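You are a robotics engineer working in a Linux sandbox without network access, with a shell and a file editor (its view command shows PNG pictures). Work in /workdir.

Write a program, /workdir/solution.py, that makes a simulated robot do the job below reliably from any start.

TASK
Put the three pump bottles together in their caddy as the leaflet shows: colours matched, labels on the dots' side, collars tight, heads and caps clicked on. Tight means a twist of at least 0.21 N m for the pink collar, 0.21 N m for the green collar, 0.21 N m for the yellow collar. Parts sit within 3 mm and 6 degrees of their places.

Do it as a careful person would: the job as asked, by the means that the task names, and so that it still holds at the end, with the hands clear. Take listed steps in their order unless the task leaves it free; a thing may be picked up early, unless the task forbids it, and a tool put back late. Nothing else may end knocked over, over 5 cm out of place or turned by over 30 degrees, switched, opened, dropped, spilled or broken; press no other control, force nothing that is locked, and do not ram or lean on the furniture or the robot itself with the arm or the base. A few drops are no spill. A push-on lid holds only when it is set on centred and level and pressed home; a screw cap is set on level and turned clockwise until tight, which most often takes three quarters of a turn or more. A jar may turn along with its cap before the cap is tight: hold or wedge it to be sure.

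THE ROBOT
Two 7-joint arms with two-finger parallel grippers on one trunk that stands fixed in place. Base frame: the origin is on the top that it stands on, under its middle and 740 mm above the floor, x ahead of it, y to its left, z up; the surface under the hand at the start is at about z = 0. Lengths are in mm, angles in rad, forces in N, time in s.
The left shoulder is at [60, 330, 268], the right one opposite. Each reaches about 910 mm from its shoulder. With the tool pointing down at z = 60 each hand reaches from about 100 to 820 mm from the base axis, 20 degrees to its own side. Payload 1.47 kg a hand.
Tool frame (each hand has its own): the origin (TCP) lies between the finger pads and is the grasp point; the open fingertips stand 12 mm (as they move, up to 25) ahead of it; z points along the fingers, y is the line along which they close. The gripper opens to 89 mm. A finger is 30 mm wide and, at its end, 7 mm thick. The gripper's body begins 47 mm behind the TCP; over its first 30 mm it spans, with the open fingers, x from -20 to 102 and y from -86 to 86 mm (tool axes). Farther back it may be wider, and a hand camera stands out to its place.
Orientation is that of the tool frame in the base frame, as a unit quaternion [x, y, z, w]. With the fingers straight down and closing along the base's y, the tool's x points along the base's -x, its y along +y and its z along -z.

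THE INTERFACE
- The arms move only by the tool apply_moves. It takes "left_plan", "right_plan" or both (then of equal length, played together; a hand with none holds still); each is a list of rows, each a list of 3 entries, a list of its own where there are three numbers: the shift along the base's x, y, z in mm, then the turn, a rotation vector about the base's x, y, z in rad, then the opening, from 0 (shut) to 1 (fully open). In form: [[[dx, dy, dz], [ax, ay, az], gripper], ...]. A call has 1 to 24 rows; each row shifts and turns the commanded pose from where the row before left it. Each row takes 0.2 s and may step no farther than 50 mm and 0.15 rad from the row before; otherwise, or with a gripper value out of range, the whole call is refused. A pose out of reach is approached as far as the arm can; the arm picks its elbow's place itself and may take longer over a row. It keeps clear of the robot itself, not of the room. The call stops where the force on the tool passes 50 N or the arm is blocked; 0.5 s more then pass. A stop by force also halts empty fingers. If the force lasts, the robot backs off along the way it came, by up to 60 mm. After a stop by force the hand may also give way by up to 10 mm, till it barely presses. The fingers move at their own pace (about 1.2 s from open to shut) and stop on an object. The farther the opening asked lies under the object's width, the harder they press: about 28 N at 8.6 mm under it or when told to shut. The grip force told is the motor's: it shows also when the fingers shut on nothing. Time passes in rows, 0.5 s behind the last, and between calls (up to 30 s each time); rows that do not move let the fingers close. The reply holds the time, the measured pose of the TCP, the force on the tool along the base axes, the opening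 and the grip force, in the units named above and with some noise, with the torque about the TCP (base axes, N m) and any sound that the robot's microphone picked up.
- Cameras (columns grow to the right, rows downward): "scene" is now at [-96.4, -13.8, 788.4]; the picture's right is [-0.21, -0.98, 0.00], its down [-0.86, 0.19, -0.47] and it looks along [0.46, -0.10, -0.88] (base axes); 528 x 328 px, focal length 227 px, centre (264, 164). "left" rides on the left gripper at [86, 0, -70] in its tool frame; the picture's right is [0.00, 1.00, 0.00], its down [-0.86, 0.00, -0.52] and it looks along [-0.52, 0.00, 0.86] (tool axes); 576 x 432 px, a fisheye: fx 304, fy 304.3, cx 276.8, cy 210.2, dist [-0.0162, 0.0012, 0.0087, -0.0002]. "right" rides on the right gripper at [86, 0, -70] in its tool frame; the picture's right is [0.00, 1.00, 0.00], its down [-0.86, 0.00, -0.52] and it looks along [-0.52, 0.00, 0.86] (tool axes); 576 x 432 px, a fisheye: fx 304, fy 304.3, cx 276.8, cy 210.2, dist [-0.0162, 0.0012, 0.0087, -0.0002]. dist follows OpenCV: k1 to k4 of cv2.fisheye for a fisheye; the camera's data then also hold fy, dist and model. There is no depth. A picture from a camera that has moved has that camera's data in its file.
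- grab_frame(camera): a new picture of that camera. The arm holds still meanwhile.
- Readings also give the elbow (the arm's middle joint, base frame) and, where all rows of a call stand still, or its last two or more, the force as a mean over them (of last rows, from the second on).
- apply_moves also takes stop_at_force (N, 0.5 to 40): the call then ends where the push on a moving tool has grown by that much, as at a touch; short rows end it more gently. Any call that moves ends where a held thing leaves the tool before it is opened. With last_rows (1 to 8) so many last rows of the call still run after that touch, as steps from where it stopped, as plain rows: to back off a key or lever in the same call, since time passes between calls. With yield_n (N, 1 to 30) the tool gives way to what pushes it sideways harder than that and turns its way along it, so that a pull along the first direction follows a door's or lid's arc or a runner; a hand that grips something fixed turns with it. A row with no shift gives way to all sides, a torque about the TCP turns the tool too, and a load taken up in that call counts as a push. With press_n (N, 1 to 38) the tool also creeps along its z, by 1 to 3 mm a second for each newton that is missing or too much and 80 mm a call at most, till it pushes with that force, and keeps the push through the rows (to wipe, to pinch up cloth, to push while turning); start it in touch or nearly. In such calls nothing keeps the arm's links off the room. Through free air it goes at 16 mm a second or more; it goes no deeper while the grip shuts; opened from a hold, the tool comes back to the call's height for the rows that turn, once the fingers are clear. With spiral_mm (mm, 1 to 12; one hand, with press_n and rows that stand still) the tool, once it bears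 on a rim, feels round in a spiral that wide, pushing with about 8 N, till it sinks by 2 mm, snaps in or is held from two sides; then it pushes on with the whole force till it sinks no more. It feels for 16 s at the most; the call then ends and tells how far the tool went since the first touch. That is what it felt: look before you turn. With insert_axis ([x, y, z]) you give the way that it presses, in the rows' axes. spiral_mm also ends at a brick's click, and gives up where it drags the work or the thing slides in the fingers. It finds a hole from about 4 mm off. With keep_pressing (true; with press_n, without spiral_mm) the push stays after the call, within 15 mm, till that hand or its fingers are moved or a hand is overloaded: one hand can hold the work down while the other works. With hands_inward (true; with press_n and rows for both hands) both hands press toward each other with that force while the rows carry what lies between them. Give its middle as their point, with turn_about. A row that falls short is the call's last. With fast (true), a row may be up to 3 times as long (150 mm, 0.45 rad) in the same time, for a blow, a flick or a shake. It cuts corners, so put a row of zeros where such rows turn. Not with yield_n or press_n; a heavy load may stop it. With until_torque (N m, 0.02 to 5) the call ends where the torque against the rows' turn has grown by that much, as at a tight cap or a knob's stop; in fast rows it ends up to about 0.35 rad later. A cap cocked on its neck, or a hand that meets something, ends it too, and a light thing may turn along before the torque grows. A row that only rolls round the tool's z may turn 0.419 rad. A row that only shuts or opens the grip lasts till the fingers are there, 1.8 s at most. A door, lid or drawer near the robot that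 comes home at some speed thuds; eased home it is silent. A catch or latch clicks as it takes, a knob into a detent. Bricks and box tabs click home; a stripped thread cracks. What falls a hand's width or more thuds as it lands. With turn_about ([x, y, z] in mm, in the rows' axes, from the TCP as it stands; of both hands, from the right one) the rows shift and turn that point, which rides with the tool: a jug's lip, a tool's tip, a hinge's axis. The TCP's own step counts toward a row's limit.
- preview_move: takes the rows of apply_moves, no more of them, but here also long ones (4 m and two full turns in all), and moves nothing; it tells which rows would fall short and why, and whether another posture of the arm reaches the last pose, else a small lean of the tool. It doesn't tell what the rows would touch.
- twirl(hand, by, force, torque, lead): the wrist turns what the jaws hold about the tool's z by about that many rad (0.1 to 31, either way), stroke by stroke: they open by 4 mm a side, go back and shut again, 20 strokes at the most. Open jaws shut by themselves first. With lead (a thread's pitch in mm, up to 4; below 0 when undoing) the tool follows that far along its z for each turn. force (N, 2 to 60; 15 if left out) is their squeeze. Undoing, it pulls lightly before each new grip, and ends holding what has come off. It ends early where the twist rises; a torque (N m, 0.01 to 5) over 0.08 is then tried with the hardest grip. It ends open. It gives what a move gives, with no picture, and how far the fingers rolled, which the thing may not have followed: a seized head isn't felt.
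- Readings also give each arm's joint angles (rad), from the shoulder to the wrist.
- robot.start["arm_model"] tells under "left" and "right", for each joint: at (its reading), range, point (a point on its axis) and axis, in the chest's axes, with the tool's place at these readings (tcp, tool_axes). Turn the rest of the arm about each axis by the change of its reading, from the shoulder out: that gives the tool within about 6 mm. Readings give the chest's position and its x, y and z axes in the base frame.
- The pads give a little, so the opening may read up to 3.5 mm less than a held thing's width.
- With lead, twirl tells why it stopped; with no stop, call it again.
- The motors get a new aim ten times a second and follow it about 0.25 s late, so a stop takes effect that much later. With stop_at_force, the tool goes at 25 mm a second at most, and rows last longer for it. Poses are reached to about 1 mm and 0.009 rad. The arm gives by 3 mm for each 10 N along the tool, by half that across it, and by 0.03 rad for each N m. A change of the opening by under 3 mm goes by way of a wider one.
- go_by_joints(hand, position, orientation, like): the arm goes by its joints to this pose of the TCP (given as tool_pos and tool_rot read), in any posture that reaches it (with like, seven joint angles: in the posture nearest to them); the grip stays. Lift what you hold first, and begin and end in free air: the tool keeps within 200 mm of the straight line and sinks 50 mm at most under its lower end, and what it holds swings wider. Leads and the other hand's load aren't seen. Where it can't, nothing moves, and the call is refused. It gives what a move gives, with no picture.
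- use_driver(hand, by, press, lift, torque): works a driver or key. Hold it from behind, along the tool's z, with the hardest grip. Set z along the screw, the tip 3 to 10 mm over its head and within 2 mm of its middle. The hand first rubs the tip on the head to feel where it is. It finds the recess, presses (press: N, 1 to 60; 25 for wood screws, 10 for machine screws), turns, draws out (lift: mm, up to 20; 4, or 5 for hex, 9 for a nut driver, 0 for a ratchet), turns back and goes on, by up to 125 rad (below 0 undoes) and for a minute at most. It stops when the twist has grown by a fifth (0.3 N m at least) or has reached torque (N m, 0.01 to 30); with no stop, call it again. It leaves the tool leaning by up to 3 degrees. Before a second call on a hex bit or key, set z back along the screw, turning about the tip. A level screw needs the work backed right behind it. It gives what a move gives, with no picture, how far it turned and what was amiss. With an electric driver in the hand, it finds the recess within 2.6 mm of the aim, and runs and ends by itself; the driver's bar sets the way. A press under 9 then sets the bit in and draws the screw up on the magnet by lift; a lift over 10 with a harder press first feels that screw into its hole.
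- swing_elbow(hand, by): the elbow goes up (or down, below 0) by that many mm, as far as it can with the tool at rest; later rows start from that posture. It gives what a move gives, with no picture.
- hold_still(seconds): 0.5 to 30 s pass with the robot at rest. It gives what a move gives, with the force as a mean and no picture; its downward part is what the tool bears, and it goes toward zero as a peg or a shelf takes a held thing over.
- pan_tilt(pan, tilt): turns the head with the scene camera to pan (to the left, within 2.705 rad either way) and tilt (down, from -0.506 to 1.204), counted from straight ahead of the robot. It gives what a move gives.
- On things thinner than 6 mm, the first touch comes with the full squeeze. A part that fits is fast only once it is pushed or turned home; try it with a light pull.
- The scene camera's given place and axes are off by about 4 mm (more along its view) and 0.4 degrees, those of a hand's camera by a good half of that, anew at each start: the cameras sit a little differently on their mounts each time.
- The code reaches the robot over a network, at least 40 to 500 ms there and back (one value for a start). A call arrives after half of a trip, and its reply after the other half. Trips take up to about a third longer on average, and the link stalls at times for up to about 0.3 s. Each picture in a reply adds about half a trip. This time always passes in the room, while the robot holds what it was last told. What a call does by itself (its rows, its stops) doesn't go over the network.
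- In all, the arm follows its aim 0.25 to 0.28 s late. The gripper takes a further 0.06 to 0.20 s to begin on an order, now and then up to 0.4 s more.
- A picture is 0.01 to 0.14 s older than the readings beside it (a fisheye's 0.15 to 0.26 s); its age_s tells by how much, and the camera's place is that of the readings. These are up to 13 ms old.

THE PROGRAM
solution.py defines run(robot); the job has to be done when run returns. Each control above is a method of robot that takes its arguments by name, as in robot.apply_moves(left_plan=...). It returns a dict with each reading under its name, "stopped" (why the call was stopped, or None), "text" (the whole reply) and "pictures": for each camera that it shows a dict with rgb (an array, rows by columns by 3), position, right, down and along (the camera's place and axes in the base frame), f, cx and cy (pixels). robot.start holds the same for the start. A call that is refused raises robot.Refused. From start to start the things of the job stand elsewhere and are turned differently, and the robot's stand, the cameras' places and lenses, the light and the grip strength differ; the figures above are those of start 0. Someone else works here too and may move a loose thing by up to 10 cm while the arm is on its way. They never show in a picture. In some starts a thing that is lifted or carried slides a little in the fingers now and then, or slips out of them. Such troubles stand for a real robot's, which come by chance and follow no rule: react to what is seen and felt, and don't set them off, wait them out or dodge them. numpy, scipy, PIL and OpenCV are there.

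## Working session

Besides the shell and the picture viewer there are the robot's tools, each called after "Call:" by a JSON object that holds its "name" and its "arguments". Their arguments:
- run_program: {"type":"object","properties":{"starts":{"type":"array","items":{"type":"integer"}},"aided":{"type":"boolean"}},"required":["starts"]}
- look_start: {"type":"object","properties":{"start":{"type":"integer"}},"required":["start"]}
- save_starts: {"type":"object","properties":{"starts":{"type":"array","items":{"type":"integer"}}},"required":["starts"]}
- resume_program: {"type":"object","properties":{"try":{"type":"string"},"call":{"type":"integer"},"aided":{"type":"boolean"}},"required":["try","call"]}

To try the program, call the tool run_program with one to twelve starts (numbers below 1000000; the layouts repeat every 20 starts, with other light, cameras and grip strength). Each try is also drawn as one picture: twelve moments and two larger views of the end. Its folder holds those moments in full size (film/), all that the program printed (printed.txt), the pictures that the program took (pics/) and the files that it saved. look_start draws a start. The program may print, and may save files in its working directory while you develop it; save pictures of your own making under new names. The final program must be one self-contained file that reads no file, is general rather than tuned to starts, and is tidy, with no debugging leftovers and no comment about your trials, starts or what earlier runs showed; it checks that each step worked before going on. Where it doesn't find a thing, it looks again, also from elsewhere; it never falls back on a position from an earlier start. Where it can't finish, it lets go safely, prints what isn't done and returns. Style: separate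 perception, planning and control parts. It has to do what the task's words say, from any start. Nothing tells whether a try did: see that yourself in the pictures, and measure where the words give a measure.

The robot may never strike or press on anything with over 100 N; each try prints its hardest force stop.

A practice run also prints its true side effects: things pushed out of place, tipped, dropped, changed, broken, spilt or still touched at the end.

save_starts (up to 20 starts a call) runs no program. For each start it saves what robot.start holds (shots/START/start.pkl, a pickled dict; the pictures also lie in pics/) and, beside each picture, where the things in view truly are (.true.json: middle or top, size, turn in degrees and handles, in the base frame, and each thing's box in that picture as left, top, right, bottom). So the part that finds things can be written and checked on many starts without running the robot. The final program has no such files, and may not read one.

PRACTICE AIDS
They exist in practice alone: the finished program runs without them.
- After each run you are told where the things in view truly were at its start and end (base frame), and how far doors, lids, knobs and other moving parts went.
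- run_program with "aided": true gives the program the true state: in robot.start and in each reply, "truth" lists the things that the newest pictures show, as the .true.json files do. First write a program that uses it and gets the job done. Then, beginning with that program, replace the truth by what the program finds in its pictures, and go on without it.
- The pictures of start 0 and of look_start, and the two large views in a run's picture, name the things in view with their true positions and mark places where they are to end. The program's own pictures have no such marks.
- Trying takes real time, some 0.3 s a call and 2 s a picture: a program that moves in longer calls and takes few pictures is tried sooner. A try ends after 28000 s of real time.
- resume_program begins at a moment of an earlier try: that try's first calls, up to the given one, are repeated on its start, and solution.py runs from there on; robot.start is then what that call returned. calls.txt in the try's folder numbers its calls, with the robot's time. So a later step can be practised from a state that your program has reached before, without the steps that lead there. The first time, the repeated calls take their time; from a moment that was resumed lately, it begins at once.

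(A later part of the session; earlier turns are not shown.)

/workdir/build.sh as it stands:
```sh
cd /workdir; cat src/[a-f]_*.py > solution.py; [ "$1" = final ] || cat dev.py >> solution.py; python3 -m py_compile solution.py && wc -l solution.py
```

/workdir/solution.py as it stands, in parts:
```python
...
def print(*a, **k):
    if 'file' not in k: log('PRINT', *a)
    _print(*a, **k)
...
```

```bash
cd /workdir; cat src/f_job.py; grep -n "" runs/026_start167/log.txt | awk -F'#' '{split($2,a," "); if (a[1]+0>=380 && a[1]+0<=520) print}' | cut -c1-170
```

```text
# ======================================================================================
# The job
# ======================================================================================

class Job:
    """Works through the leaflet's steps, checking each part before going on."""

    TRIES = 8
    HEIGHT_TOLERANCE, LEAN_TOLERANCE, NOZZLE_TOLERANCE = 3.5, 0.09, 0.05

    def __init__(self, robot):
        self.scene = Scene()
        self.rig = Rig(robot, self.scene)
        self.planner = Planner(self.scene, self.rig.arms)
        self.hands = Hands(self.rig, self.scene, self.planner)
        self.troubles = {}  # the last setback with each part
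        self.doubts = {}  # what may be amiss with parts that are on

    # -- Finding things

    def photograph_table(self):
        for hand in HANDS:
            for pose in self.planner.survey_poses(hand):
                with contextlib.suppress(Setback):
                    self.hands.park(other_hand(hand))
                    self.hands.rise(hand)
                    if self.rig.openings[hand] < FULL_OPENING:
                        self.rig.grip(hand, FULL_OPENING)
                    self.rig.jump(hand, pose)
                    self.rig.photo(hand)

    def survey(self):
        """Finds the furniture and the parts, and learns how the cameras sit."""
        scene = self.scene
        for _ in range(3):
            scene.views.clear()
            self.photograph_table()
            missing = scene.find_furniture()
            if not missing:
                break
        if missing not in (None, scene.leaflet):
            raise Setback(f"the {missing.name} is not to be seen")
        scene.find_parts()
        for hand in reversed(HANDS):
            for side in (-Y, Y):
                facing = towards(heading(scene.caddy.pose[:3, :3] @ side))
                self.hands.look(to_outer(scene.caddy.pose, Z * 42), (140, 20), facing, hands=[hand])
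        scene.calibrate()
        if scene.orient_caddy() < 0.15:
            self.look_for_dots()

    def look_for_dots(self):
        caddy = self.scene.caddy.pose
        for side, x in itertools.product((-1, 1), POCKETS.values()):
            self.hands.look(to_outer(caddy, [x, side * 42, 20]), (120,), towards(heading(caddy[:3, 1] * -side)))
        if self.scene.orient_caddy() < 0.1:
            raise Setback("the caddy's dots are not to be seen")

    def find_caddy_again(self):
        first = self.scene.view_count
        self.photograph_table()
        self.scene.find_set(first)

    def new_side(self, part):
        """A cost of headings that favours facing a bottle's label, or else a side not yet seen closely."""
        if part.kind == "bottle" and part.pose is not None and abs(part.pose[2, 1]) < 0.6:
            return towards(heading(part.pose[:3, 1]))
        place = part.last_place if part.pose is None else part.middle
        seen = [heading(place - view.eye) for view in self.scene.views
                if view.number >= part.since and 50 < norm((place - view.eye)[:2]) < 170 and view.project(place)[1]]
        return lambda looking: -2 * min((abs(wrap(looking - angle)) for angle in seen), default=0)

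    def locate(self, part):
        """Looks at a loose part from near by till its pose is sure; searches the table if it is not there."""
        scene, searched = self.scene, False
        for attempt in range(7):
            first = scene.view_count
            if part.pose is not None:
                place = part.middle
                self.hands.look(place, (140, 60) if attempt else (105, 25), self.new_side(part) if attempt else None)
            elif part.last_place is not None and attempt < 2:
                place = part.last_place * [1, 1, 0]
                self.hands.look(place, (170, 40), self.new_side(part), lowest=290)
            elif not searched:
                part.since, searched = first, True
                self.photograph_table()
                scene.find(part)
                continue
            else:
                break
            fit = scene.update(part, first)
            scene.update_neighbours(part, place, first)
            if part.pose is None or norm((part.middle - place)[:2]) > 25:
                continue
            sides_known = fit.lead > 0.4 or part.kind not in ("bottle", "head")
            if attempt >= 4 or sides_known and fit.quality > GOOD_FIT - 0.12 * (part.kind == "pump"):
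                return
        if part.pose is None:
            raise Setback("it is not to be seen")

    # -- Checking

    def inspect(self, part, hand):
        """Looks at a part just put in place; gives the pictures and its Offset, or None if they do not show it.

        Labels are looked at from the dots' side. Nozzles show best from behind, against the table.
        """
        scene = self.scene
        seat, views, offset = scene.seat(part), [self.rig.photo(hand)], None
        looks = {"bottle": [(Y, 150)], "head": [(-Y, 85)]}.get(part.kind, [None])
        for look in looks + [(Y, 110), (-Y, 130)]:
            if look is not None:
                facing = towards(heading(seat[:3, :3] @ look[0]))
                views = self.hands.look(part.at(seat).middle, look[1:], facing, hands=[hand, other_hand(hand)]) or views
            if scene.follow_set(views):
                scene.follow_base(part, views)
            offset = scene.seat_offset(part, views)
            if offset and abs(offset.height) < self.HEIGHT_TOLERANCE and offset.lean < self.LEAN_TOLERANCE:
                return views, offset
        return views, None

    def check(self, part, hand, grasp):
        """Takes the part as seated if it looks so, or if it has clicked or got tight there."""
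        scene = self.scene
        part.seated = part.kind not in ("bottle", "pump")
        views, offset = self.inspect(part, hand)
        seat = scene.seat(part)
        if not part.seated and offset is None:
            raise Setback("it does not sit in its place")
        if part.kind == "bottle" and scene.label_score(part, seat, views) < -0.3:
            raise Setback("its label faces the wrong way")
        part.seated = True
        try:
            for _ in range(2):
                if part.kind == "head" and offset and abs(offset.turn) > self.NOZZLE_TOLERANCE:
                    part.pose = seat @ make_pose(rotation=turn(Z * offset.turn))
                    self.hands.turn_head(hand, part, grasp, -offset.turn)
                    offset = self.inspect(part, hand)[1]
        finally:
            part.pose = scene.seat(part)
        if offset is None:
            self.doubts[part] = "it is fast, but does not look right"

    # -- Assembling

    def move(self, part, plan):
        """Takes the part into its seat or onto a free spot, as planned."""
        hand, grasp = plan
        attempt = hand, part.pose @ inverse(grasp.hold)
        try:
            self.hands.pick(hand, part, grasp)
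            load = self.hands.load
            if grasp.attitude is not None:
                self.hands.set_down(self.hands.deliver())
                return
            if not self.hands.fit():
                self.doubts[part] = "it sticks to its bottle, but did not click or get tight"
        except Setback:
            self.planner.failures.append(attempt)
            raise
        self.check(part, hand, load.grasp._replace(hold=load.first_hold))

    def make_room(self, part):
        """Puts aside a neighbour that keeps the fingers from the part."""
        neighbours = [other for other in self.scene.loose_parts() if other is not part and other.kind != "pump"
                      and other.solid.distance(part.cloud).min() < 70]
        for other in sorted(neighbours, key=lambda other: other.solid.distance(part.cloud).min()):
            self.locate(other)
            plan = self.planner.grasp(other, aside=True)
            if plan is not None:
                self.move(other, plan)
                return
        raise Setback("there is no way to take it")

    @contextlib.contextmanager
    def working_on(self, part):
        """Notes a setback with the part and gets ready for the next try."""
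        try:
            yield
        except (Setback, ValueError) as setback:
            self.troubles[part] = setback
            self.free_hand()
            if isinstance(setback, SetInDoubt):
                self.find_caddy_again()

    def clear_round_caddy(self):
        """Puts aside parts that the bottles would keep the fingers from."""
        caddy = self.scene.caddy
        for part in self.scene.loose_parts() * 2:
            if part.pose is None or part.kind not in STEPS[2:] or caddy.solid.distance(part.cloud).min() > 90:
                continue
            with self.working_on(part):
                if self.planner.gets_hemmed_in(part):
                    self.locate(part)
                    plan = self.planner.grasp(part, aside=True)
                    if plan is not None:
                        self.move(part, plan)

    def install(self, part):
        """Brings one part into its seat, standing it up or moving it to a better place first if need be."""
        self.troubles.setdefault(part, "it could not be brought into a pose from which it goes on")
        for _ in range(self.TRIES):
            if part.seated:
                return
            with self.working_on(part):
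                self.locate(part)
                if self.scene.rests_in_seat(part):
                    part.pose, part.seated = self.scene.seat(part), True
                    return
                plan = self.planner.grasp(part)
                if plan is None:
                    self.make_room(part)
                else:
                    self.move(part, plan)

    def free_hand(self):
        """Puts down what is still held."""
        for put_down in (self.hands.put_back, self.hands.put_back, self.hands.put_down_here, self.hands.let_go):
            if self.hands.load:
                with contextlib.suppress(Setback):
                    put_down()

    def assemble(self):
        parts = self.scene.parts
        for step, kind in enumerate(STEPS):
            for colour in COLOURS * 2:
                if step == 0 or parts[STEPS[step - 1], colour].seated:
                    self.install(parts[kind, colour])

    def finish(self):
        """Takes the hands clear and tells what is not done."""
        self.free_hand()
        for hand in HANDS:
            with contextlib.suppress(Setback):
                self.hands.rise(hand)
        missing = [part for part in self.scene.parts.values() if not part.seated]
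        for part in missing:
            print(f"Not done: the {part.name}: {self.troubles.get(part, 'an earlier step is not done')}.")
        for part, doubt in self.doubts.items():
            print(f"Perhaps not done: the {part.name}: {doubt}.")
        if not missing and not self.doubts:
            print("All three bottles are put together.")


def run(robot):
    job = Job(robot)
    try:
        job.survey()
        job.clear_round_caddy()
        job.assemble()
    except (Setback, ValueError) as setback:
        print(f"Stopped: {setback}.")
    finally:
        job.finish()
73:594s #397   follow caddy 3 True q [0.64, 0.7, 0.71] d[-3.4 10.6] err[ 0.3 -1.7 -0.2] tilt 0+0 yaw-0
74:594s #397   follow caddy 3 True q [0.64, 0.71, 0.7] d[ 1.2 -0. ] err[ 0.2 -1.5  0. ] tilt 0+0 yaw-0
75:594s #397   follow caddy 3 False q [0.31, 0.0, 0.0] d[0. 0.] err[ -1.  -76.5   0. ] tilt 0+0 yaw+1
76:594s #397   follow caddy 3 False q [0.31, 0.0, 0.0] d[0. 0.] err[ -1.  -76.5   0. ] tilt 0+0 yaw+1
77:594s #397   follow caddy 3 False q [0.16, 0.0, 0.0] d[0. 0.] err[ -1.  -76.5  -0. ] tilt 0+0 yaw+86
78:594s #397   follow caddy 3 False q [0.16, 0.0, 0.0] d[0. 0.] err[ -1.  -76.5  -0. ] tilt 0+0 yaw+86
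79:594s #397   follow caddy 3 True q [0.64, 0.71, 0.7] d[-5.2 -5.6] err[ 0.2 -1.5 -0. ] tilt 0+0 yaw-0
80:594s #397   follow caddy 3 True q [0.33, 0.64, 0.23] d[-2.6 -5.2] err[ 6.4 -1.2  0. ] tilt 0+0 yaw+4
81:594s #397   follow caddy 3 True q [0.64, 0.72, 0.71] d[-5.3 -1.9] err[ 0.2 -1.5  0. ] tilt 0+0 yaw-0
82:594s #397   follow caddy 3 True q [0.64, 0.72, 0.7] d[-8.8 -1.6] err[ 0.3 -1.5 -0. ] tilt 0+0 yaw-0
83:594s #397 find_set err[ 0.3 -1.5 -0. ] tilt 0+0 yaw-0 (4s cpu)
84:612s #405 still_there yellow bottle False err[-3.6  1.5  0.7] tilt 0+0 yaw+0 
85:612s #405 update yellow bottle q0.79 lead0.00 since92 err[ 1.  -1.7  0. ] tilt 0+0 yaw+90 
86:616s #411 update yellow bottle q0.78 lead0.00 since92 err[ 1.  -1.5  0.1] tilt 0+0 yaw+89 
87:621s #417 update yellow bottle q0.80 lead0.00 since92 err[ 1.1 -1.5  0.2] tilt 0+0 yaw+89 
88:626s #423 update yellow bottle q0.83 lead0.00 since92 err[ 1.1 -1.4  0.2] tilt 0+0 yaw+89 
89:632s #429 update yellow bottle q0.88 lead0.00 since92 err[ 1.1 -1.4  0.2] tilt 0+0 yaw+89 
90:632s #429 grasp yellow bottle left tilt30>seat open60 
91:654s #441 fit_hold v103 d[-0.6  0.  -0.1] [ 0.1 -0.  -0.1] err[-0.5 -0.3 -0. ] tilt 0+0 yaw+90 
92:654s #441   holdq bottle 0.46
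93:654s #441 pick w46.0 err[-0.5 -0.3 -0. ] tilt 0+0 yaw+90 
94:667s #446 fit_hold v104 d[-2.   0.1  3.9] [ 0.   0.7 -0.1] err[ 1.4 -0.5 -0.3] tilt 1-0 yaw+91 
95:667s #446   holdq bottle 0.61
96:667s #446   follow caddy 3 True q [0.25, 0.67, 0.74] d[0. 0.] err[ 0.3 -1.5 -0. ] tilt 0+0 yaw-1
97:667s #446   follow caddy 1 False q [0.25] d[0. 0.] err[ 0.3 -1.5 -0. ] tilt 0+0 yaw-1
98:672s #450   feel 6.0 touch h29.2 off [-0.2 -0.7] 
99:677s #453   feel 6.0 touch h0.1 off [-0.4  0.5] 
100:687s #462   follow caddy 3 True q [0.77, 0.37, 0.36] d[-1.   0.1] err[ 0.3 -1.4 -0. ] tilt 0+0 yaw-0
101:687s #462   follow caddy 1 True q [0.77] d[-0.1  0.1] err[ 0.2 -1.3 -0. ] tilt 0+0 yaw-0
102:687s #462 seat_offset yellow bottle [ 0.8  0.1 -0.7] err[-0.2 -1.3 -0. ] tilt 0+0 yaw+91 
103:687s #462 label_score -0.94 
104:687s #462 SETBACK its label faces the wrong way
105:702s #473 update yellow bottle q0.72 lead0.80 since105 err[ 1.  -1.   0.1] tilt 0+0 yaw+0 
106:702s #473 grasp yellow bottle right tilt0>seat open60 
107:723s #486 fit_hold v110 d[-0.7 -0.2  0. ] [0.1 0.3 0.2] err[0.3 0.1 0.8] tilt 0+0 yaw+0 
108:723s #486   holdq bottle 0.49
109:723s #486 pick w46.1 err[0.3 0.1 0.8] tilt 0+0 yaw+0 
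110:727s #489 fit_hold v111 d[ 0.2  0.1 -0. ] [-0.  -0.6 -0.2] err[ 0.8 -0.3 -0.1] tilt 0+1 yaw-0 
111:727s #489   holdq bottle 0.67
112:729s #492 fit_hold v112 d[-0.1  0.  -0.1] [-0.2 -0.1 -0.1] err[ 0.6 -0.5  0.9] tilt 0+1 yaw-0 
113:729s #492   holdq bottle 0.70
114:731s #495 fit_hold v113 d[ 0.2 -0.   0. ] [ 0.1 -0.2  0.1] err[ 0.2 -0.1  0.9] tilt 0+1 yaw-0 
115:731s #495   holdq bottle 0.71
116:731s #495   follow caddy 3 True q [0.69, 0.64, 0.62] d[0.5 0.4] err[-0.2 -0.9 -0. ] tilt 0+0 yaw-0
117:731s #495   follow caddy 1 True q [0.7] d[0. 0.] err[-0.2 -0.9 -0. ] tilt 0+0 yaw-0
118:739s #499   feel 6.0 touch h0.7 off [ 0.5 -0.8] 
119:751s #508   follow caddy 3 True q [0.75, 0.4, 0.38] d[-0.2 -0.2] err[-0.5 -1.  -0. ] tilt 0+0 yaw+0
120:751s #508   follow caddy 1 True q [0.75] d[-0.1 -0.1] err[-0.6 -1.2 -0. ] tilt 0+0 yaw+0
121:751s #508 seat_offset yellow bottle [ 0.5  0.7 -0.1] err[-0.8 -0.2 -0. ] tilt 0+0 yaw+0 
122:751s #508 label_score 0.94 
123:751s #508 install yellow bottle seated=True err[-0.8 -0.2 -0. ] tilt 0+0 yaw+0
125:764s #516 update pink pump q0.72 lead1.40 since0 err[ 0.8 -0.4 -0.4] tilt 0+0 
126:764s #516 grasp pink pump right tilt0>seat open27 
```

```bash
cd /workdir; cat src/d_planning.py
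```

```text
# ======================================================================================
# Planning
# ======================================================================================

HIGH = 345.0  # at this height a hand passes over everything on the table
REACH = 720.0
STRIDE, TURN_STRIDE = 36.0, 0.13
FAR = 25.0  # gaps beyond this are not told apart
TRAVEL_GAP, TIGHT_GAP = 14.0, 2.0
BOARD_ROOM = Shape([box((-121.5, 121.5), (-126.5, 126.5), (0, BOARD_HEIGHT), 10.0)], spacing=5.0)

# Where a part is held: a height on its axis, how far the fingertips reach past that point,
# the width there, and the stretch of the axis along which the pads may bear.
Grip = namedtuple("Grip", "height depth width stretch")
GRIPS = {"bottle": Grip(62, 10, 46.0, (5, 80)), "pump": Grip(10, 6, 13.0, (3, 17)),
         "collar": Grip(9, 6, 31.0, (0, 18)), "head": Grip(7.5, 4, 17.0, (0, 15)),
         "cap": Grip(46, 9, 38.7, (8, 64))}
# How far above its seat a part is carried: clear of what it goes onto, even if it slides in the fingers.
HOVER_HEIGHTS = {"bottle": 57.0, "pump": 120.0, "collar": 62.0, "head": 27.5, "cap": 82.0}
# Leans from which a squat part, let go on its rim, settles upright.
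SETTLING_LEANS = {"collar": (0.25, 0.5), "head": (0.2, 0.4)}
# Leans from which such a part, turned from upside down, tips over onto its side.
TIPPING_LEANS = {"collar": (1.84,), "head": (1.8, 2.04)}

# hold is the part's pose in the tool frame; attitude is the tool's rotation for setting the part
# down on the table, or None if it goes straight into the set.
Grasp = namedtuple("Grasp", "hold width opening attitude")
Route = namedtuple("Route", "poses joints")
Delivery = namedtuple("Delivery", "route goal")


def pointing_down(position, looking):
    """The tool's pose with the fingers down and its camera looking along that heading."""
    return make_pose(position, turn(Z * looking) @ np.diag([-1.0, 1, -1]))


def backed_off(tool, distance):
    return shifted(tool, -tool[:3, 2] * distance)


def tool_tilt(rotation):
    return math.acos(np.clip(-rotation[2, 2], -1, 1))


def standoff(part, grasp):
    """How far the open hand must be drawn back from the grasp to be clear of the part."""
    return max(40.0, 40 - to_outer(grasp.hold, part.shape.vertices)[:, 2].min())


def lift_height(part):
    hanging = part.kind == "pump" and tilt_of(part.pose) < 0.5
    return HOVER_HEIGHTS["pump"] if hanging else 50.0 if part.middle[2] > 55 else 35.0


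def clamped(hold, part):
    """The part's pose in the tool frame once the shutting pads have centred and squared it."""
    middle = to_outer(hold, Z * GRIPS[part.kind].height)
    closing = hold[1, :3]
    if abs(closing[2]) > 0.7 or part.kind == "bottle":
        square_on = np.round(closing / abs(closing).max() * 0.51)
    else:
        square_on = unit(closing * [1, 1, 0])
    return shifted(turned(hold, np.cross(hold[:3, :3] @ square_on, Y), middle), Y * -middle[1])


def stance(pose):
    """0 for a part that stands, 1 for one that lies or is about to, 2 for one that is upside down."""
    return int(np.digitize(tilt_of(pose), [0.9, 2.3]))


def end_stance(grasp):
    return 0 if grasp.attitude is None else stance(grasp.attitude @ grasp.hold[:3, :3])


def fingertips(width):
    return lattice([-15, 15], [-width / 2 - 9, width / 2 + 9], [tip_reach(width)]).reshape(-1, 3)


def fall_height(part, grasp):
    """How far over a surface the part is when the fingertips have come down to 1 mm over it."""
    up = grasp.attitude[2]
    return max((to_outer(grasp.hold, part.shape.vertices) @ up).min() - (fingertips(grasp.width) @ up).min() + 1, 0)


def sweep(start, goal, spin=None, base=None):
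    """Poses from start to goal, turning by spin about the vertical, along an arc if a base is given."""
    if spin is None:
        spin = wrap(heading(goal[:3, 1]) - heading(start[:3, 1]))
    rest = turn_vector((turn(Z * spin) @ start[:3, :3]).T @ goal[:3, :3])
    first, last = start[:3, 3], goal[:3, 3]
    length = norm(last - first)
    if base is not None:
        radii, bearings = np.transpose([(norm((end - base)[:2]), heading(end - base)) for end in (first, last)])
        length = math.hypot(np.ptp(radii), radii.max() * np.ptp(bearings), last[2] - first[2])
    count = math.ceil(max(length / STRIDE, (abs(spin) + norm(rest)) / TURN_STRIDE, 1e-6))
    poses = []
    for share in np.arange(1, count + 1) / count:
        position = first + share * (last - first)
        if base is not None:
            radius, bearing = (np.interp(share, [0, 1], ends) for ends in (radii, bearings))
            position = base + radius * level(bearing) + position[2] * Z
        poses.append(make_pose(position, turn(Z * spin * share) @ start[:3, :3] @ turn(rest * share)))
    return poses


def best_first(candidates, surcharge):
    """Yields (cost, item) candidates by rising cost plus surcharge, which is worked out only as needed.

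    The surcharge function gives an extra cost with the item to yield, or None to reject it.
    """
    waiting = []
    for index, (cost, item) in enumerate(sorted(candidates, key=lambda candidate: candidate[0])):
        while waiting and waiting[0][0] <= cost:
            yield heapq.heappop(waiting)[2]
        verdict = surcharge(item)
        if verdict is not None:
            heapq.heappush(waiting, (cost + verdict[0], index, verdict[1]))
    while waiting:
        yield heapq.heappop(waiting)[2]


def towards(wanted, weight=2.0):
    """A cost of the headings from which a camera may look."""
    return lambda looking: weight * abs(wrap(looking - wanted))


def crowding_cost(gap):
    return 12 / gap ** 1.5 - 12 / FAR ** 1.5


class Body:
    """A hand with its opening and its load, in the tool frame."""

    def __init__(self, opening, part=None, hold=None):
        self.solid, self.probes = self.bare(round(min(opening, FULL_OPENING)))
        if part is not None:
            self.solid = Solid.union([self.solid, part.shape.solid.at(hold)])
            self.probes = np.vstack([self.probes, to_outer(hold, part.shape.vertices)])
        self.low, self.high = self.probes.min(0) - FAR, self.probes.max(0) + FAR

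    @staticmethod
    @functools.lru_cache(maxsize=None)
    def bare(opening):
        blocks = finger_blocks(opening) + HAND_BODY + HAND_CAMERA
        return Solid.of(blocks), np.vstack([np.vstack([block.surface(27), block.corners]) for block in blocks])

    def distance(self, tool, points):
        local = to_inner(tool, points)
        return self.solid.distance(local[((local > self.low) & (local < self.high)).all(1)]).min(initial=FAR)


class Workspace:
    """What one arm has to keep clear of, and the routes that do so."""

    def __init__(self, scene, arm, other_arm, without=()):
        self.arm = arm
        self.floor = 85.0 if all(scene.parts["bottle", colour].seated for colour in COLOURS) else 125.0
        cloud = np.vstack([thing.cloud for thing in scene.things(without)])
        self.cloud = cloud[np.argsort(cloud[:, 2])]
        self.boards = Solid.union(BOARD_ROOM.solid.at(board.pose) for board in scene.boards)
        rim = BOARD_ROOM.cloud[BOARD_ROOM.solid.distance(BOARD_ROOM.cloud * [1, 1, 0] + Z * 4) > -0.5]
        self.board_rims = np.vstack([rim[:0]] + [to_outer(board.pose, rim) for board in scene.boards])
        self.robot = Solid.union([other_arm, Solid.of(arm.foot_room())])
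        self.back_wall, self.side_wall = scene.walls()
        self.tall = Solid.union([other_arm] + [thing.solid for thing in scene.things()
                                               if thing.kind in ("leaflet", "post")])

    def wall_gap(self, points):
        return min(self.back_wall - points[:, 0].max(), points[:, 1].min() - self.side_wall)

    def gap(self, tool, body):
        """The hand's distance from everything. Table and boards are known best, so they count triple."""
        probes = to_outer(tool, body.probes)
        low, high = probes.min(0) - FAR, probes.max(0) + FAR
        cloud = self.cloud[np.searchsorted(self.cloud[:, 2], low[2]):]
        cloud = cloud[(cloud[:, 0] > low[0]) & (cloud[:, 0] < high[0])
                      & (cloud[:, 1] > low[1]) & (cloud[:, 1] < high[1])]
        near = self.robot.only(norm(self.robot.frames[:, :3, 3] - (low + high) / 2)
                               < norm(self.robot.halves) + norm(high - low) / 2)
        gap = min(body.distance(tool, cloud), 3 * probes[:, 2].min(), self.wall_gap(probes),
                  near.distance(probes).min())
        if probes[:, 2].min() < BOARD_HEIGHT + FAR / 3:
            gap = min(gap, 3 * self.boards.distance(probes).min(), 3 * body.distance(tool, self.board_rims))
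        return gap

    def arm_is_clear(self, joints, tool, body):
        if joints is None or self.arm.slack(joints) < 0.06 or abs(joints[5]) < 0.12:
            return False
        if not 0.55 < joints[3] < np.interp(tool[2, 3], [20, 120], [3.07, 3.19]):
            return False
        spine = self.arm.spine(joints)
        points = np.vstack([np.linspace(start, end, 7) for start, end in zip(spine[1:], spine[2:])])
        room = self.arm.LINK_RADIUS + 8
        if min(self.tall.distance(points).min(), self.wall_gap(points)) < room or body.distance(tool, points[:7]) < 0:
            return False
        low = points[points[:, 2] < 160 + room]
        return all(point[2] > room + BOARD_HEIGHT and norm(self.cloud - point).min() > room for point in low)

    def trace(self, joints, poses, body, gap):
        """The joints after the poses, or None if the arm cannot pass them with that gap."""
        for pose in poses:
            joints = self.arm.follow(joints, pose)
            if not self.arm_is_clear(joints, pose, body) or self.gap(pose, body) < gap:
                return None
        return joints

    def route(self, joints, start, goal, body):
        """A straight move if that is clear, else the lowest clear way up, across and down.

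        The way across stays higher than any loose part, wherever that may have been put meanwhile.
        """
        spin = wrap(heading(goal[:3, 1]) - heading(start[:3, 1]))
        swing = heading(goal[:3, 3] - self.arm.base) - heading(start[:3, 3] - self.arm.base)
        spin += TAU * round((joints[6] + swing - spin) / TAU)
        end_gap = min(self.gap(start, body), self.gap(goal, body))
        if norm(goal[:3, 3] - start[:3, 3]) < 130 or start[2, 3] > goal[2, 3] + 60:
            poses = sweep(start, goal, spin)
            end = self.trace(joints, poses, body, np.clip(end_gap - 1, 0.5, TRAVEL_GAP))
            if end is not None:
                return Route(poses, end)
        safe = self.floor - min((body.probes @ end[2, :3]).min() for end in (start, goal))
        lowest = max(start[2, 3], goal[2, 3], safe)
        last_resort = max(min(start[2, 3], goal[2, 3]) + 30, safe)
        heights = np.append(np.arange(lowest, 430, 28.0), np.arange(lowest - 40, last_resort, -40.0))
        for height, base in itertools.product(heights, (None, self.arm.base)):
            over_start, over_goal = (shifted(end, Z * (height - end[2, 3])) for end in (start, goal))
            legs = [sweep(start, over_start), sweep(over_start, over_goal, spin, base), sweep(over_goal, goal)]
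            if any(self.gap(pose, body) < TRAVEL_GAP for pose in legs[1][::-3] + [over_start]):
                continue
            end = joints
            for leg, gap in zip(legs, (min(end_gap - 1, TIGHT_GAP), TRAVEL_GAP, min(end_gap - 1, 8))):
                end = end if end is None else self.trace(end, leg, body, gap)
            if end is not None:
                return Route([pose for leg in legs for pose in leg + leg[-1:]], end)
        return None

    def entry(self, goal):
        """The pose high over the table from which the hand comes down to the goal.

        Between two such poses the arm can swing by its joints without meeting anything.
        """
        base = self.arm.base
        outward, side = backed_off(goal, 120)[:3, 3] - base, math.copysign(1, base[1])
        bearing = side * np.clip(side * heading(outward), -1.15, 1.5)
        position = base + level(bearing) * np.clip(norm(outward[:2]), 230, min(540, self.back_wall - base[0] - 125))
        position[1] = max(position[1], self.side_wall + 140)
        roll = wrap(heading(goal[:3, 1]) - math.pi / 2 - heading(outward))
        return pointing_down(position + Z * HIGH, heading(position - base) + math.copysign(max(abs(roll), 0.4), roll))

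    def reaches(self, goal, body):
        """Whether the arm can take up the pose, coming from its entry."""
        if norm((goal[:3, 3] - self.arm.base)[:2]) > REACH:
            return False
        entry = self.entry(goal)
        joints = self.arm.natural(entry)
        return (joints is not None and self.arm_is_clear(self.arm.follow(joints, goal, 12), goal, body)
                and self.gap(entry, body) >= TRAVEL_GAP)

    def route_from_entry(self, goal, body):
        entry = self.entry(goal)
        return self.route(self.arm.natural(entry), entry, goal, body) if self.reaches(goal, body) else None


def grasp_frames(part):
    """Tool rotations in the part's frame that close across it or along it, with their pitch from its top."""
    rotation = part.pose[:3, :3]
    first = 0.0 if part.kind == "bottle" or tilt_of(part.pose) < 0.1 else heading(rotation[2]) + math.pi / 2
    closings = [level(first + angle) for angle in circle(4 if part.kind == "bottle" else 24)]
    for closing in closings + [Z, -Z] * (part.kind in SETTLING_LEANS):
        if abs(rotation[2] @ closing) > 0.45:
            continue
        approach = -Z if closing[2] == 0 else unit(-rotation[2] * [1, 1, 0])
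        for pitch in np.radians(np.arange(-180, 180, 7.5)):
            z_axis = turn(closing * pitch) @ approach
            frame = np.column_stack([np.cross(closing, z_axis), closing, z_axis])
            if tool_tilt(rotation @ frame) < 1.1:
                yield frame, pitch if closing[2] == 0 else None


def release_attitudes(part, frame, pitch):
    """The ways to end a grasp, as (cost, tool rotation); the rotation is None for the way into the set."""
    tilt = tilt_of(part.pose)
    ends = [(24.0, part.pose[:3, :3] @ frame)] if stance(part.pose) else []
    if pitch is None:
        return ends
    if part.kind == "pump":
        return ends + [(3 * abs(pitch), None)] * int(abs(pitch) < 1.6)
    slant = 0.55 if part.kind == "bottle" and tilt < 0.3 else 0.01
    steady = tilt < 0.04 or part.kind not in SETTLING_LEANS
    if abs(pitch) < slant and steady:
        ends.append((6 * abs(pitch), None))
    leans = [(8.0, 0.0)]
    if stance(part.pose):
        leans += [(8 + 3 * lean, lean) for lean in SETTLING_LEANS.get(part.kind, ())]
    if stance(part.pose) == 2:
        leans += [(10 + 2 * lean, lean) for lean in (math.pi / 2, *TIPPING_LEANS.get(part.kind, ()))]
    for cost, lean in leans:
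        attitude = frame @ turn(Y * -math.copysign(lean, pitch))
        if tool_tilt(attitude) < 1.1:
            ends.append((cost + 2 * tool_tilt(attitude) ** 2, attitude))
< truncated lines 303-308 >
...S[part.kind], part.shape
    floor = to_outer(part.pose, shape.vertices)[:, 2].min()
    axis = np.outer(np.arange(*grip.stretch) + 0.5, Z)
    for frame, pitch in grasp_frames(part):
        width = grip.width if pitch is not None else 2 * shape.blocks[0].half[2]
        tip = tip_reach(width)
        corners = fingertips(width)
        cost = 2 * tool_tilt(part.pose[:3, :3] @ frame) ** 2
        if part.kind in ("bottle", "head"):
            cost += (0.6 if part.kind == "bottle" else 0) * abs(frame[0, 1])
            cost += (1.0 if part.kind == "head" else 0) * frame[1, 1] ** 2
        ends = release_attitudes(part, frame, pitch)
        if part.kind == "head" and abs(frame[1, 1]) > 0.4:
            ends = [end for end in ends if end[1] is not None]
        square_on = pitch is not None and abs(pitch) < 0.01
        for end_cost, attitude in ends:
            options = []
            for aside, less in itertools.product((0,) if square_on else (0, -8, 8), (0, 1.5, 3, 4.5, 6, 8, 11)):
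                tool = make_pose(grip.height * Z - frame @ [aside, 0, tip - grip.depth + less], frame)
                hold = inverse(tool)
                on_pad = to_outer(hold, axis)
                contact = ((abs(on_pad[:, 0]) < 14) & (on_pad[:, 2] < tip) & (on_pad[:, 2] > tip - 37)).sum()
                if pitch is None:
                    contact = 2 * (grip.depth - less) + 8
                if contact < 6 or to_outer(part.pose @ tool, corners)[:, 2].min() < floor + 1:
                    continue
                grasp = Grasp(hold, width, None, attitude)
                fall = 0 if attitude is None else fall_height(part, grasp)
                if fall <= (8 if end_stance(grasp) == 1 else 0):
                    options.append((cost + end_cost + 20 / contact + 0.1 * less + 0.03 * abs(aside) + fall / 4, grasp))
            yield from sorted(options, key=lambda option: option[0])[:4]


class Planner:
    """Chooses looks, grasps and routes from what the scene believes."""

    def __init__(self, scene, arms):
        self.scene, self.arms = scene, arms
        self.parks = {hand: pointing_down(arm.base + [240, 0.7 * arm.base[1], HIGH], math.copysign(2.4, arm.base[1]))
                      for hand, arm in arms.items()}
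        self.parked = {hand: Solid.union([Solid.of(arm.room(arm.natural(self.parks[hand]))),
                                          Body(FULL_OPENING).solid.at(self.parks[hand])])
                       for hand, arm in arms.items()}
        self.columns = Solid.of([rod(arm.base, arm.base + Z * 320, arm.LINK_RADIUS) for arm in arms.values()])
        self.failures = []  # the hand and the tool's pose of each grasp that came to nothing
        self.outlooks = {}  # the next grasp from places where the part in work might be laid down

    def workspace(self, hand, without=()):
        return Workspace(self.scene, self.arms[hand], self.parked[other_hand(hand)], without)

    def hands_for(self, place):
        """The hands, the better placed one first."""
        return sorted(HANDS, key=lambda hand: norm((place - self.arms[hand].base)[:2]))

    def survey_poses(self, hand):
        """Poses from which one hand's camera sees its half of the table from all sides."""
        side = math.copysign(1, self.arms[hand].base[1])
        stops = [(250, 120, -0.1), (430, 100, 0.1), (330, 160, 1.2), (460, 330, 2.2), (400, 490, 1.9),
                 (210, 540, 3.3), (230, 130, 3.3), (420, 330, -1.57)]
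        return [pointing_down((x, side * y, HIGH), side * looking) for x, y, looking in stops]

    def looks(self, hand, place, distances, heading_cost, lowest=0.0):
        """Yields lists of poses, best first, that show the place from those horizontal distances."""
        space, body = self.workspace(hand), Body(FULL_OPENING)
        things = [thing for thing in self.scene.things() if thing.solid.distance(place[None])[0] > 12]
        blockers = Solid.union([self.columns] + [thing.solid for thing in things])
        lowest = max(lowest, place[2] + 95, 150)
        options = [(heading_cost(looking) + (height - lowest) / 70 + extra / 50, (looking, height, extra))
                   for looking in circle(16) for height in np.arange(lowest, HIGH + 1, 35)
                   for extra in (0, 50, 100, 150)]

        def check(option):
            looking, height, extra = option
            poses = [pointing_down(place * [1, 1, 0] + (CAMERA_MOUNT[0, 3] - distance - extra) * level(looking)
                                   + Z * height, looking) for distance in distances]
            for pose in poses:
                eye = (pose @ CAMERA_MOUNT)[:3, 3]
                if (not 180 < norm((pose[:3, 3] - space.arm.base)[:2]) < 690
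                        or norm((eye - place)[:2]) > 1.2 * (eye - place)[2]
                        or blockers.first_hit(eye, place[None], 6)[0] < 0.97 or space.gap(pose, body) < 18):
                    return None
            route = space.route_from_entry(poses[0], body)
            if route and space.trace(route.joints, sweep(poses[0], poses[-1]), body, TRAVEL_GAP) is not None:
                return 0, poses
            return None

        return best_first(options, check)

    def free_spots(self, part, place, count=5):
        """Flat, open places within reach of both hands, as (cost, point on the surface)."""
        grid = self.scene.table_grid(20, 0, 110).reshape(-1, 3)
        reach = np.min([norm(grid - arm.base) for arm in self.arms.values()], 0)
        grid = grid[(reach > 250) & (reach < 520) & (grid[:, 0] > 60) & (grid[:, 0] < self.scene.walls()[0] - 150)]
        tall = Solid.union(thing.solid for thing in self.scene.things([part]))
        boards = Solid.union(board.solid for board in self.scene.boards)
        edge = Solid(boards.frames, boards.halves + Z * 200, boards.radii).distance(grid)
        room = np.min([tall.distance(grid + Z * height) for height in (12, 60, 112)], 0)
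        reach = np.max([norm(grid - arm.base) for arm in self.arms.values()], 0)
        costs = (norm((grid - place)[:, :2]) / 250 + np.maximum(110 - room, 0) / 15
                 + np.maximum(reach - 620, 0) / 60 + 2 * ((edge > 0) & (edge < 50)))
        spots = []
        for index in np.argsort(costs):
            point = grid[index] + Z * BOARD_HEIGHT * (edge[index] < 0)
            if (abs(edge[index]) > 32 and room[index] > 40 and len(spots) < count
                    and all(norm(point - other) > 70 for _, other in spots)):
                spots.append((costs[index], point))
        return spots

    def goals(self, part, grasp, spots, tool):
        """The part's possible end poses with this grasp, as (cost, pose)."""
        if grasp.attitude is None:
            seat = self.scene.seat(part)
            poses = [(0, seat @ make_pose(rotation=turn(Z * spin)))
                     for spin in circle(1 if part.kind in ("bottle", "head") else 16)]
        else:
            poses, first = [], grasp.attitude @ grasp.hold[:3, :3]
            height = fall_height(part, grasp) - (part.shape.vertices @ first[2]).min()
            for (cost, spot), spin in itertools.product(spots, circle(12) - heading(first[:, 2])):
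                rotation = turn(Z * spin) @ first
                homeward = unit(self.arms[self.hands_for(spot)[0]].base - spot)
                poses.append((cost - 1.5 * (stance(first) == 1) * rotation[:, 2] @ homeward,
                              make_pose(spot - rotation @ part.shape.middle * [1, 1, 0] + Z * height, rotation)))
        return [(cost + 0.25 * abs(wrap(heading(pose[:3, :3] @ grasp.hold[1, :3]) - heading(tool[:3, 1]))), pose)
                for cost, pose in poses]

    def delivery(self, space, joints, tool, part, grasp, spots=None):
        """The best way to carry the held part to over its seat, or to over a free spot."""
        carrying, open_hand = Body(grasp.width, part, grasp.hold), Body(grasp.width + 10)
        if spots is None and grasp.attitude is not None:
            spots = self.free_spots(part, tool[:3, 3])

        def check(goal):
            end = goal @ inverse(grasp.hold)
            gap = min(space.gap(pose, open_hand) for pose in (end, backed_off(end, 45)))
            if gap < TIGHT_GAP or not space.reaches(end, open_hand):
                return None
            strokes = (-1.2, 1.2, 2.4) if part.kind == "collar" and grasp.attitude is None else ()
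            cramped = sum(space.gap(turned(end, Z * roll, end[:3, 3]), open_hand) < TIGHT_GAP for roll in strokes)
            return crowding_cost(gap) + 2 * cramped, goal

        for goal in itertools.islice(best_first(self.goals(part, grasp, spots, tool), check), 10):
            end = goal @ inverse(grasp.hold)
            over = shifted(end, Z * (HOVER_HEIGHTS[part.kind] if grasp.attitude is None else 35))
            rest = sweep(over, end) + sweep(end, backed_off(end, standoff(part, grasp)))
            route = space.route(joints, tool, over, carrying)
            if route and space.trace(route.joints, rest, open_hand, 1) is not None and self.leads_on(part.at(goal)):
                return Delivery(route, goal)
        return None

    def onward(self, load, joints, tool):
        """The delivery of a load from where it is; where that is too cramped, after a small step."""
        space = self.workspace(load.hand)
        outward = unit((tool[:3, 3] - space.arm.base) * [1, 1, 0])
        for step in (0, 8, -8):
            start = shifted(tool, outward * step)
            if step == 0 or space.trace(joints, [start], load.body, TIGHT_GAP) is not None:
                delivery = self.delivery(space, joints, start, load.part, load.grasp)
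                if delivery is not None:
                    return Delivery(Route([start] + delivery.route.poses, delivery.route.joints), delivery.goal)
        return None

    def leads_on(self, part):
        """Whether a part that is to be laid down like this can be turned further upright from there."""
        if not stance(part.pose) or abs(math.sin(2 * tilt_of(part.pose))) > 0.3:
            return True
        key = (part.name, *np.round(part.middle[:2] / 20), *np.round(part.pose[:3, 2] * 4))
        if key not in self.outlooks:
            self.outlooks[key] = self.best_grasp(part, lambda grasp: end_stance(grasp) < stance(part.pose), 30)
        return self.outlooks[key] is not None

    def grasp(self, part, aside=False):
        """The best hand and grasp for the next move of the part, or for putting it aside; or None."""
        self.outlooks.clear()
        return self.best_grasp(part, lambda grasp: grasp.attitude is not None or not aside, 400)

    def gets_hemmed_in(self, part):
        """Whether the part could hardly be taken once the earlier steps are done."""
        inward = unit((self.scene.caddy.middle - part.middle) * [1, 1, 0])
        return Planner(self.scene.foresee(part), self.arms).grasp(part.at(shifted(part.pose, inward * 3))) is None

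    def best_grasp(self, part, suits, limit):
        ranges = {hand: norm((part.middle - arm.base)[:2]) for hand, arm in self.arms.items()}
        spaces = {hand: self.workspace(hand, [part]) for hand in HANDS if ranges[hand] < REACH}
        spots = self.free_spots(part, part.middle)
        cloud = part.shape.cloud[::2]
        bulk = cloud[part.shape.solid.only([0]).distance(cloud) < 0.1] if part.kind == "head" else cloud

        def check(option):
            hand, grasp = option
            space, tool = spaces[hand], part.pose @ inverse(grasp.hold)
            if Body(grasp.width).distance(inverse(grasp.hold), bulk) < -1.2:
                return None
            reach = abs(to_outer(grasp.hold, cloud)[:, 1]).max() if part.kind == "head" else grasp.width / 2
            verdicts = []
            for play in (7, 3.5):
                body = Body(2 * (reach + play))
                gap = space.gap(tool, body)
                if gap > TIGHT_GAP:
                    gap = min([gap] + [space.gap(backed_off(tool, back), body) for back in (25, 55)])
                if gap > TIGHT_GAP:
                    verdicts.append((crowding_cost(gap) + 3 / play, grasp._replace(opening=2 * (reach + play))))
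                if gap > 8:
                    break
            if not verdicts or not space.reaches(tool, body):
                return None
            cost, grasp = min(verdicts, key=lambda verdict: verdict[0])
            cost += sum(4 * self.alike(tool, failed) + (norm(failed[:3, 3] - tool[:3, 3]) < 40)
                        for failed_hand, failed in self.failures if failed_hand == hand)
            return cost, (hand, grasp)

        options = [(cost + ranges[hand] / 600, (hand, grasp)) for cost, grasp in grasp_candidates(part)
                   for hand in spaces if suits(grasp)]
        for hand, grasp in itertools.islice(best_first(options, check), limit):
            if self.can_transfer(spaces[hand], part, grasp, spots):
                return hand, grasp
        return None

    @staticmethod
    def adjusted(grasp, planned, measured, kind):
        """The grasp for a part that was measured anew, where only a turn about its own axis does not matter."""
        shift, rotation = difference(measured, planned)
        if kind != "bottle" and (kind != "head" or grasp.attitude is not None):
            spin = turn_vector(planned[:3, :3].T @ measured[:3, :3])[2]
            grasp = grasp._replace(hold=grasp.hold @ make_pose(rotation=turn(Z * spin)))
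            rotation = rotation - spin * planned[:3, 2]
        if norm(shift) > 6 or norm(rotation) > 0.3:
            return None
        return grasp

    def overhead_pose(self, load, joints, over):
        """Poses that bring the camera from beside the seat to above it, or None if there is no room."""
        space, body = self.workspace(load.hand), load.body
        place = (over @ load.grasp.hold)[:3, 3]
        shift = (place - (over @ CAMERA_MOUNT)[:3, 3]) * [1, 1, 0]
        if norm(shift) > 45:
            for rise in (0, 15, 30):
                raised = shifted(over, Z * rise)
                poses = sweep(over, raised) + sweep(raised, shifted(raised, shift - unit(shift) * 25))
                if space.trace(joints, poses, body, 9) is not None:
                    return poses
        return None

    @staticmethod
    def alike(first, second):
        shift, rotation = difference(first, second)
        return norm(shift) < 15 and norm(rotation) < 0.25

    def can_transfer(self, space, part, grasp, spots):
        tool = part.pose @ inverse(grasp.hold)
        hover, lifted = backed_off(tool, standoff(part, grasp)), shifted(tool, Z * lift_height(part))
        body = Body(grasp.opening)
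        route = space.route_from_entry(hover, body)
        if route is None:
            return False
        joints = space.trace(route.joints, sweep(hover, tool) + sweep(tool, lifted), body, 1)
        return joints is not None and self.delivery(space, joints, lifted, part, grasp, spots) is not None
```

```bash
cd /workdir; cp -r src src_026; sh build.sh final; python3 - <<'E'
import ast,re,collections
s=open('solution.py').read()
t=ast.parse(s)
names=collections.Counter(re.findall(r'[A-Za-z_][A-Za-z_0-9]*',s))
defs=set()
for n in ast.walk(t):
    if isinstance(n,(ast.FunctionDef,ast.ClassDef)): defs.add(n.name)
    if isinstance(n,ast.Name) and isinstance(n.ctx,ast.Store): defs.add(n.id)
    if isinstance(n,ast.Attribute) and isinstance(n.ctx,ast.Store): defs.add(n.attr)
    if isinstance(n,ast.arg): defs.add(n.arg)
    if isinstance(n,ast.alias): defs.add(n.asname or n.name)
print([d for d in defs if names[d]<2])
E
grep -n "open(\|truth\|pickle\|print(" solution.py; python3 -m pyflakes solution.py 2>&1 | head
```

```text
2651 solution.py
['run']
2635:            print(f"Not done: the {part.name}: {self.troubles.get(part, 'an earlier step is not done')}.")
2637:            print(f"Perhaps not done: the {part.name}: {doubt}.")
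2639:            print("All three bottles are put together.")
2649:        print(f"Stopped: {setback}.")
python3.13: No module named pyflakes
```

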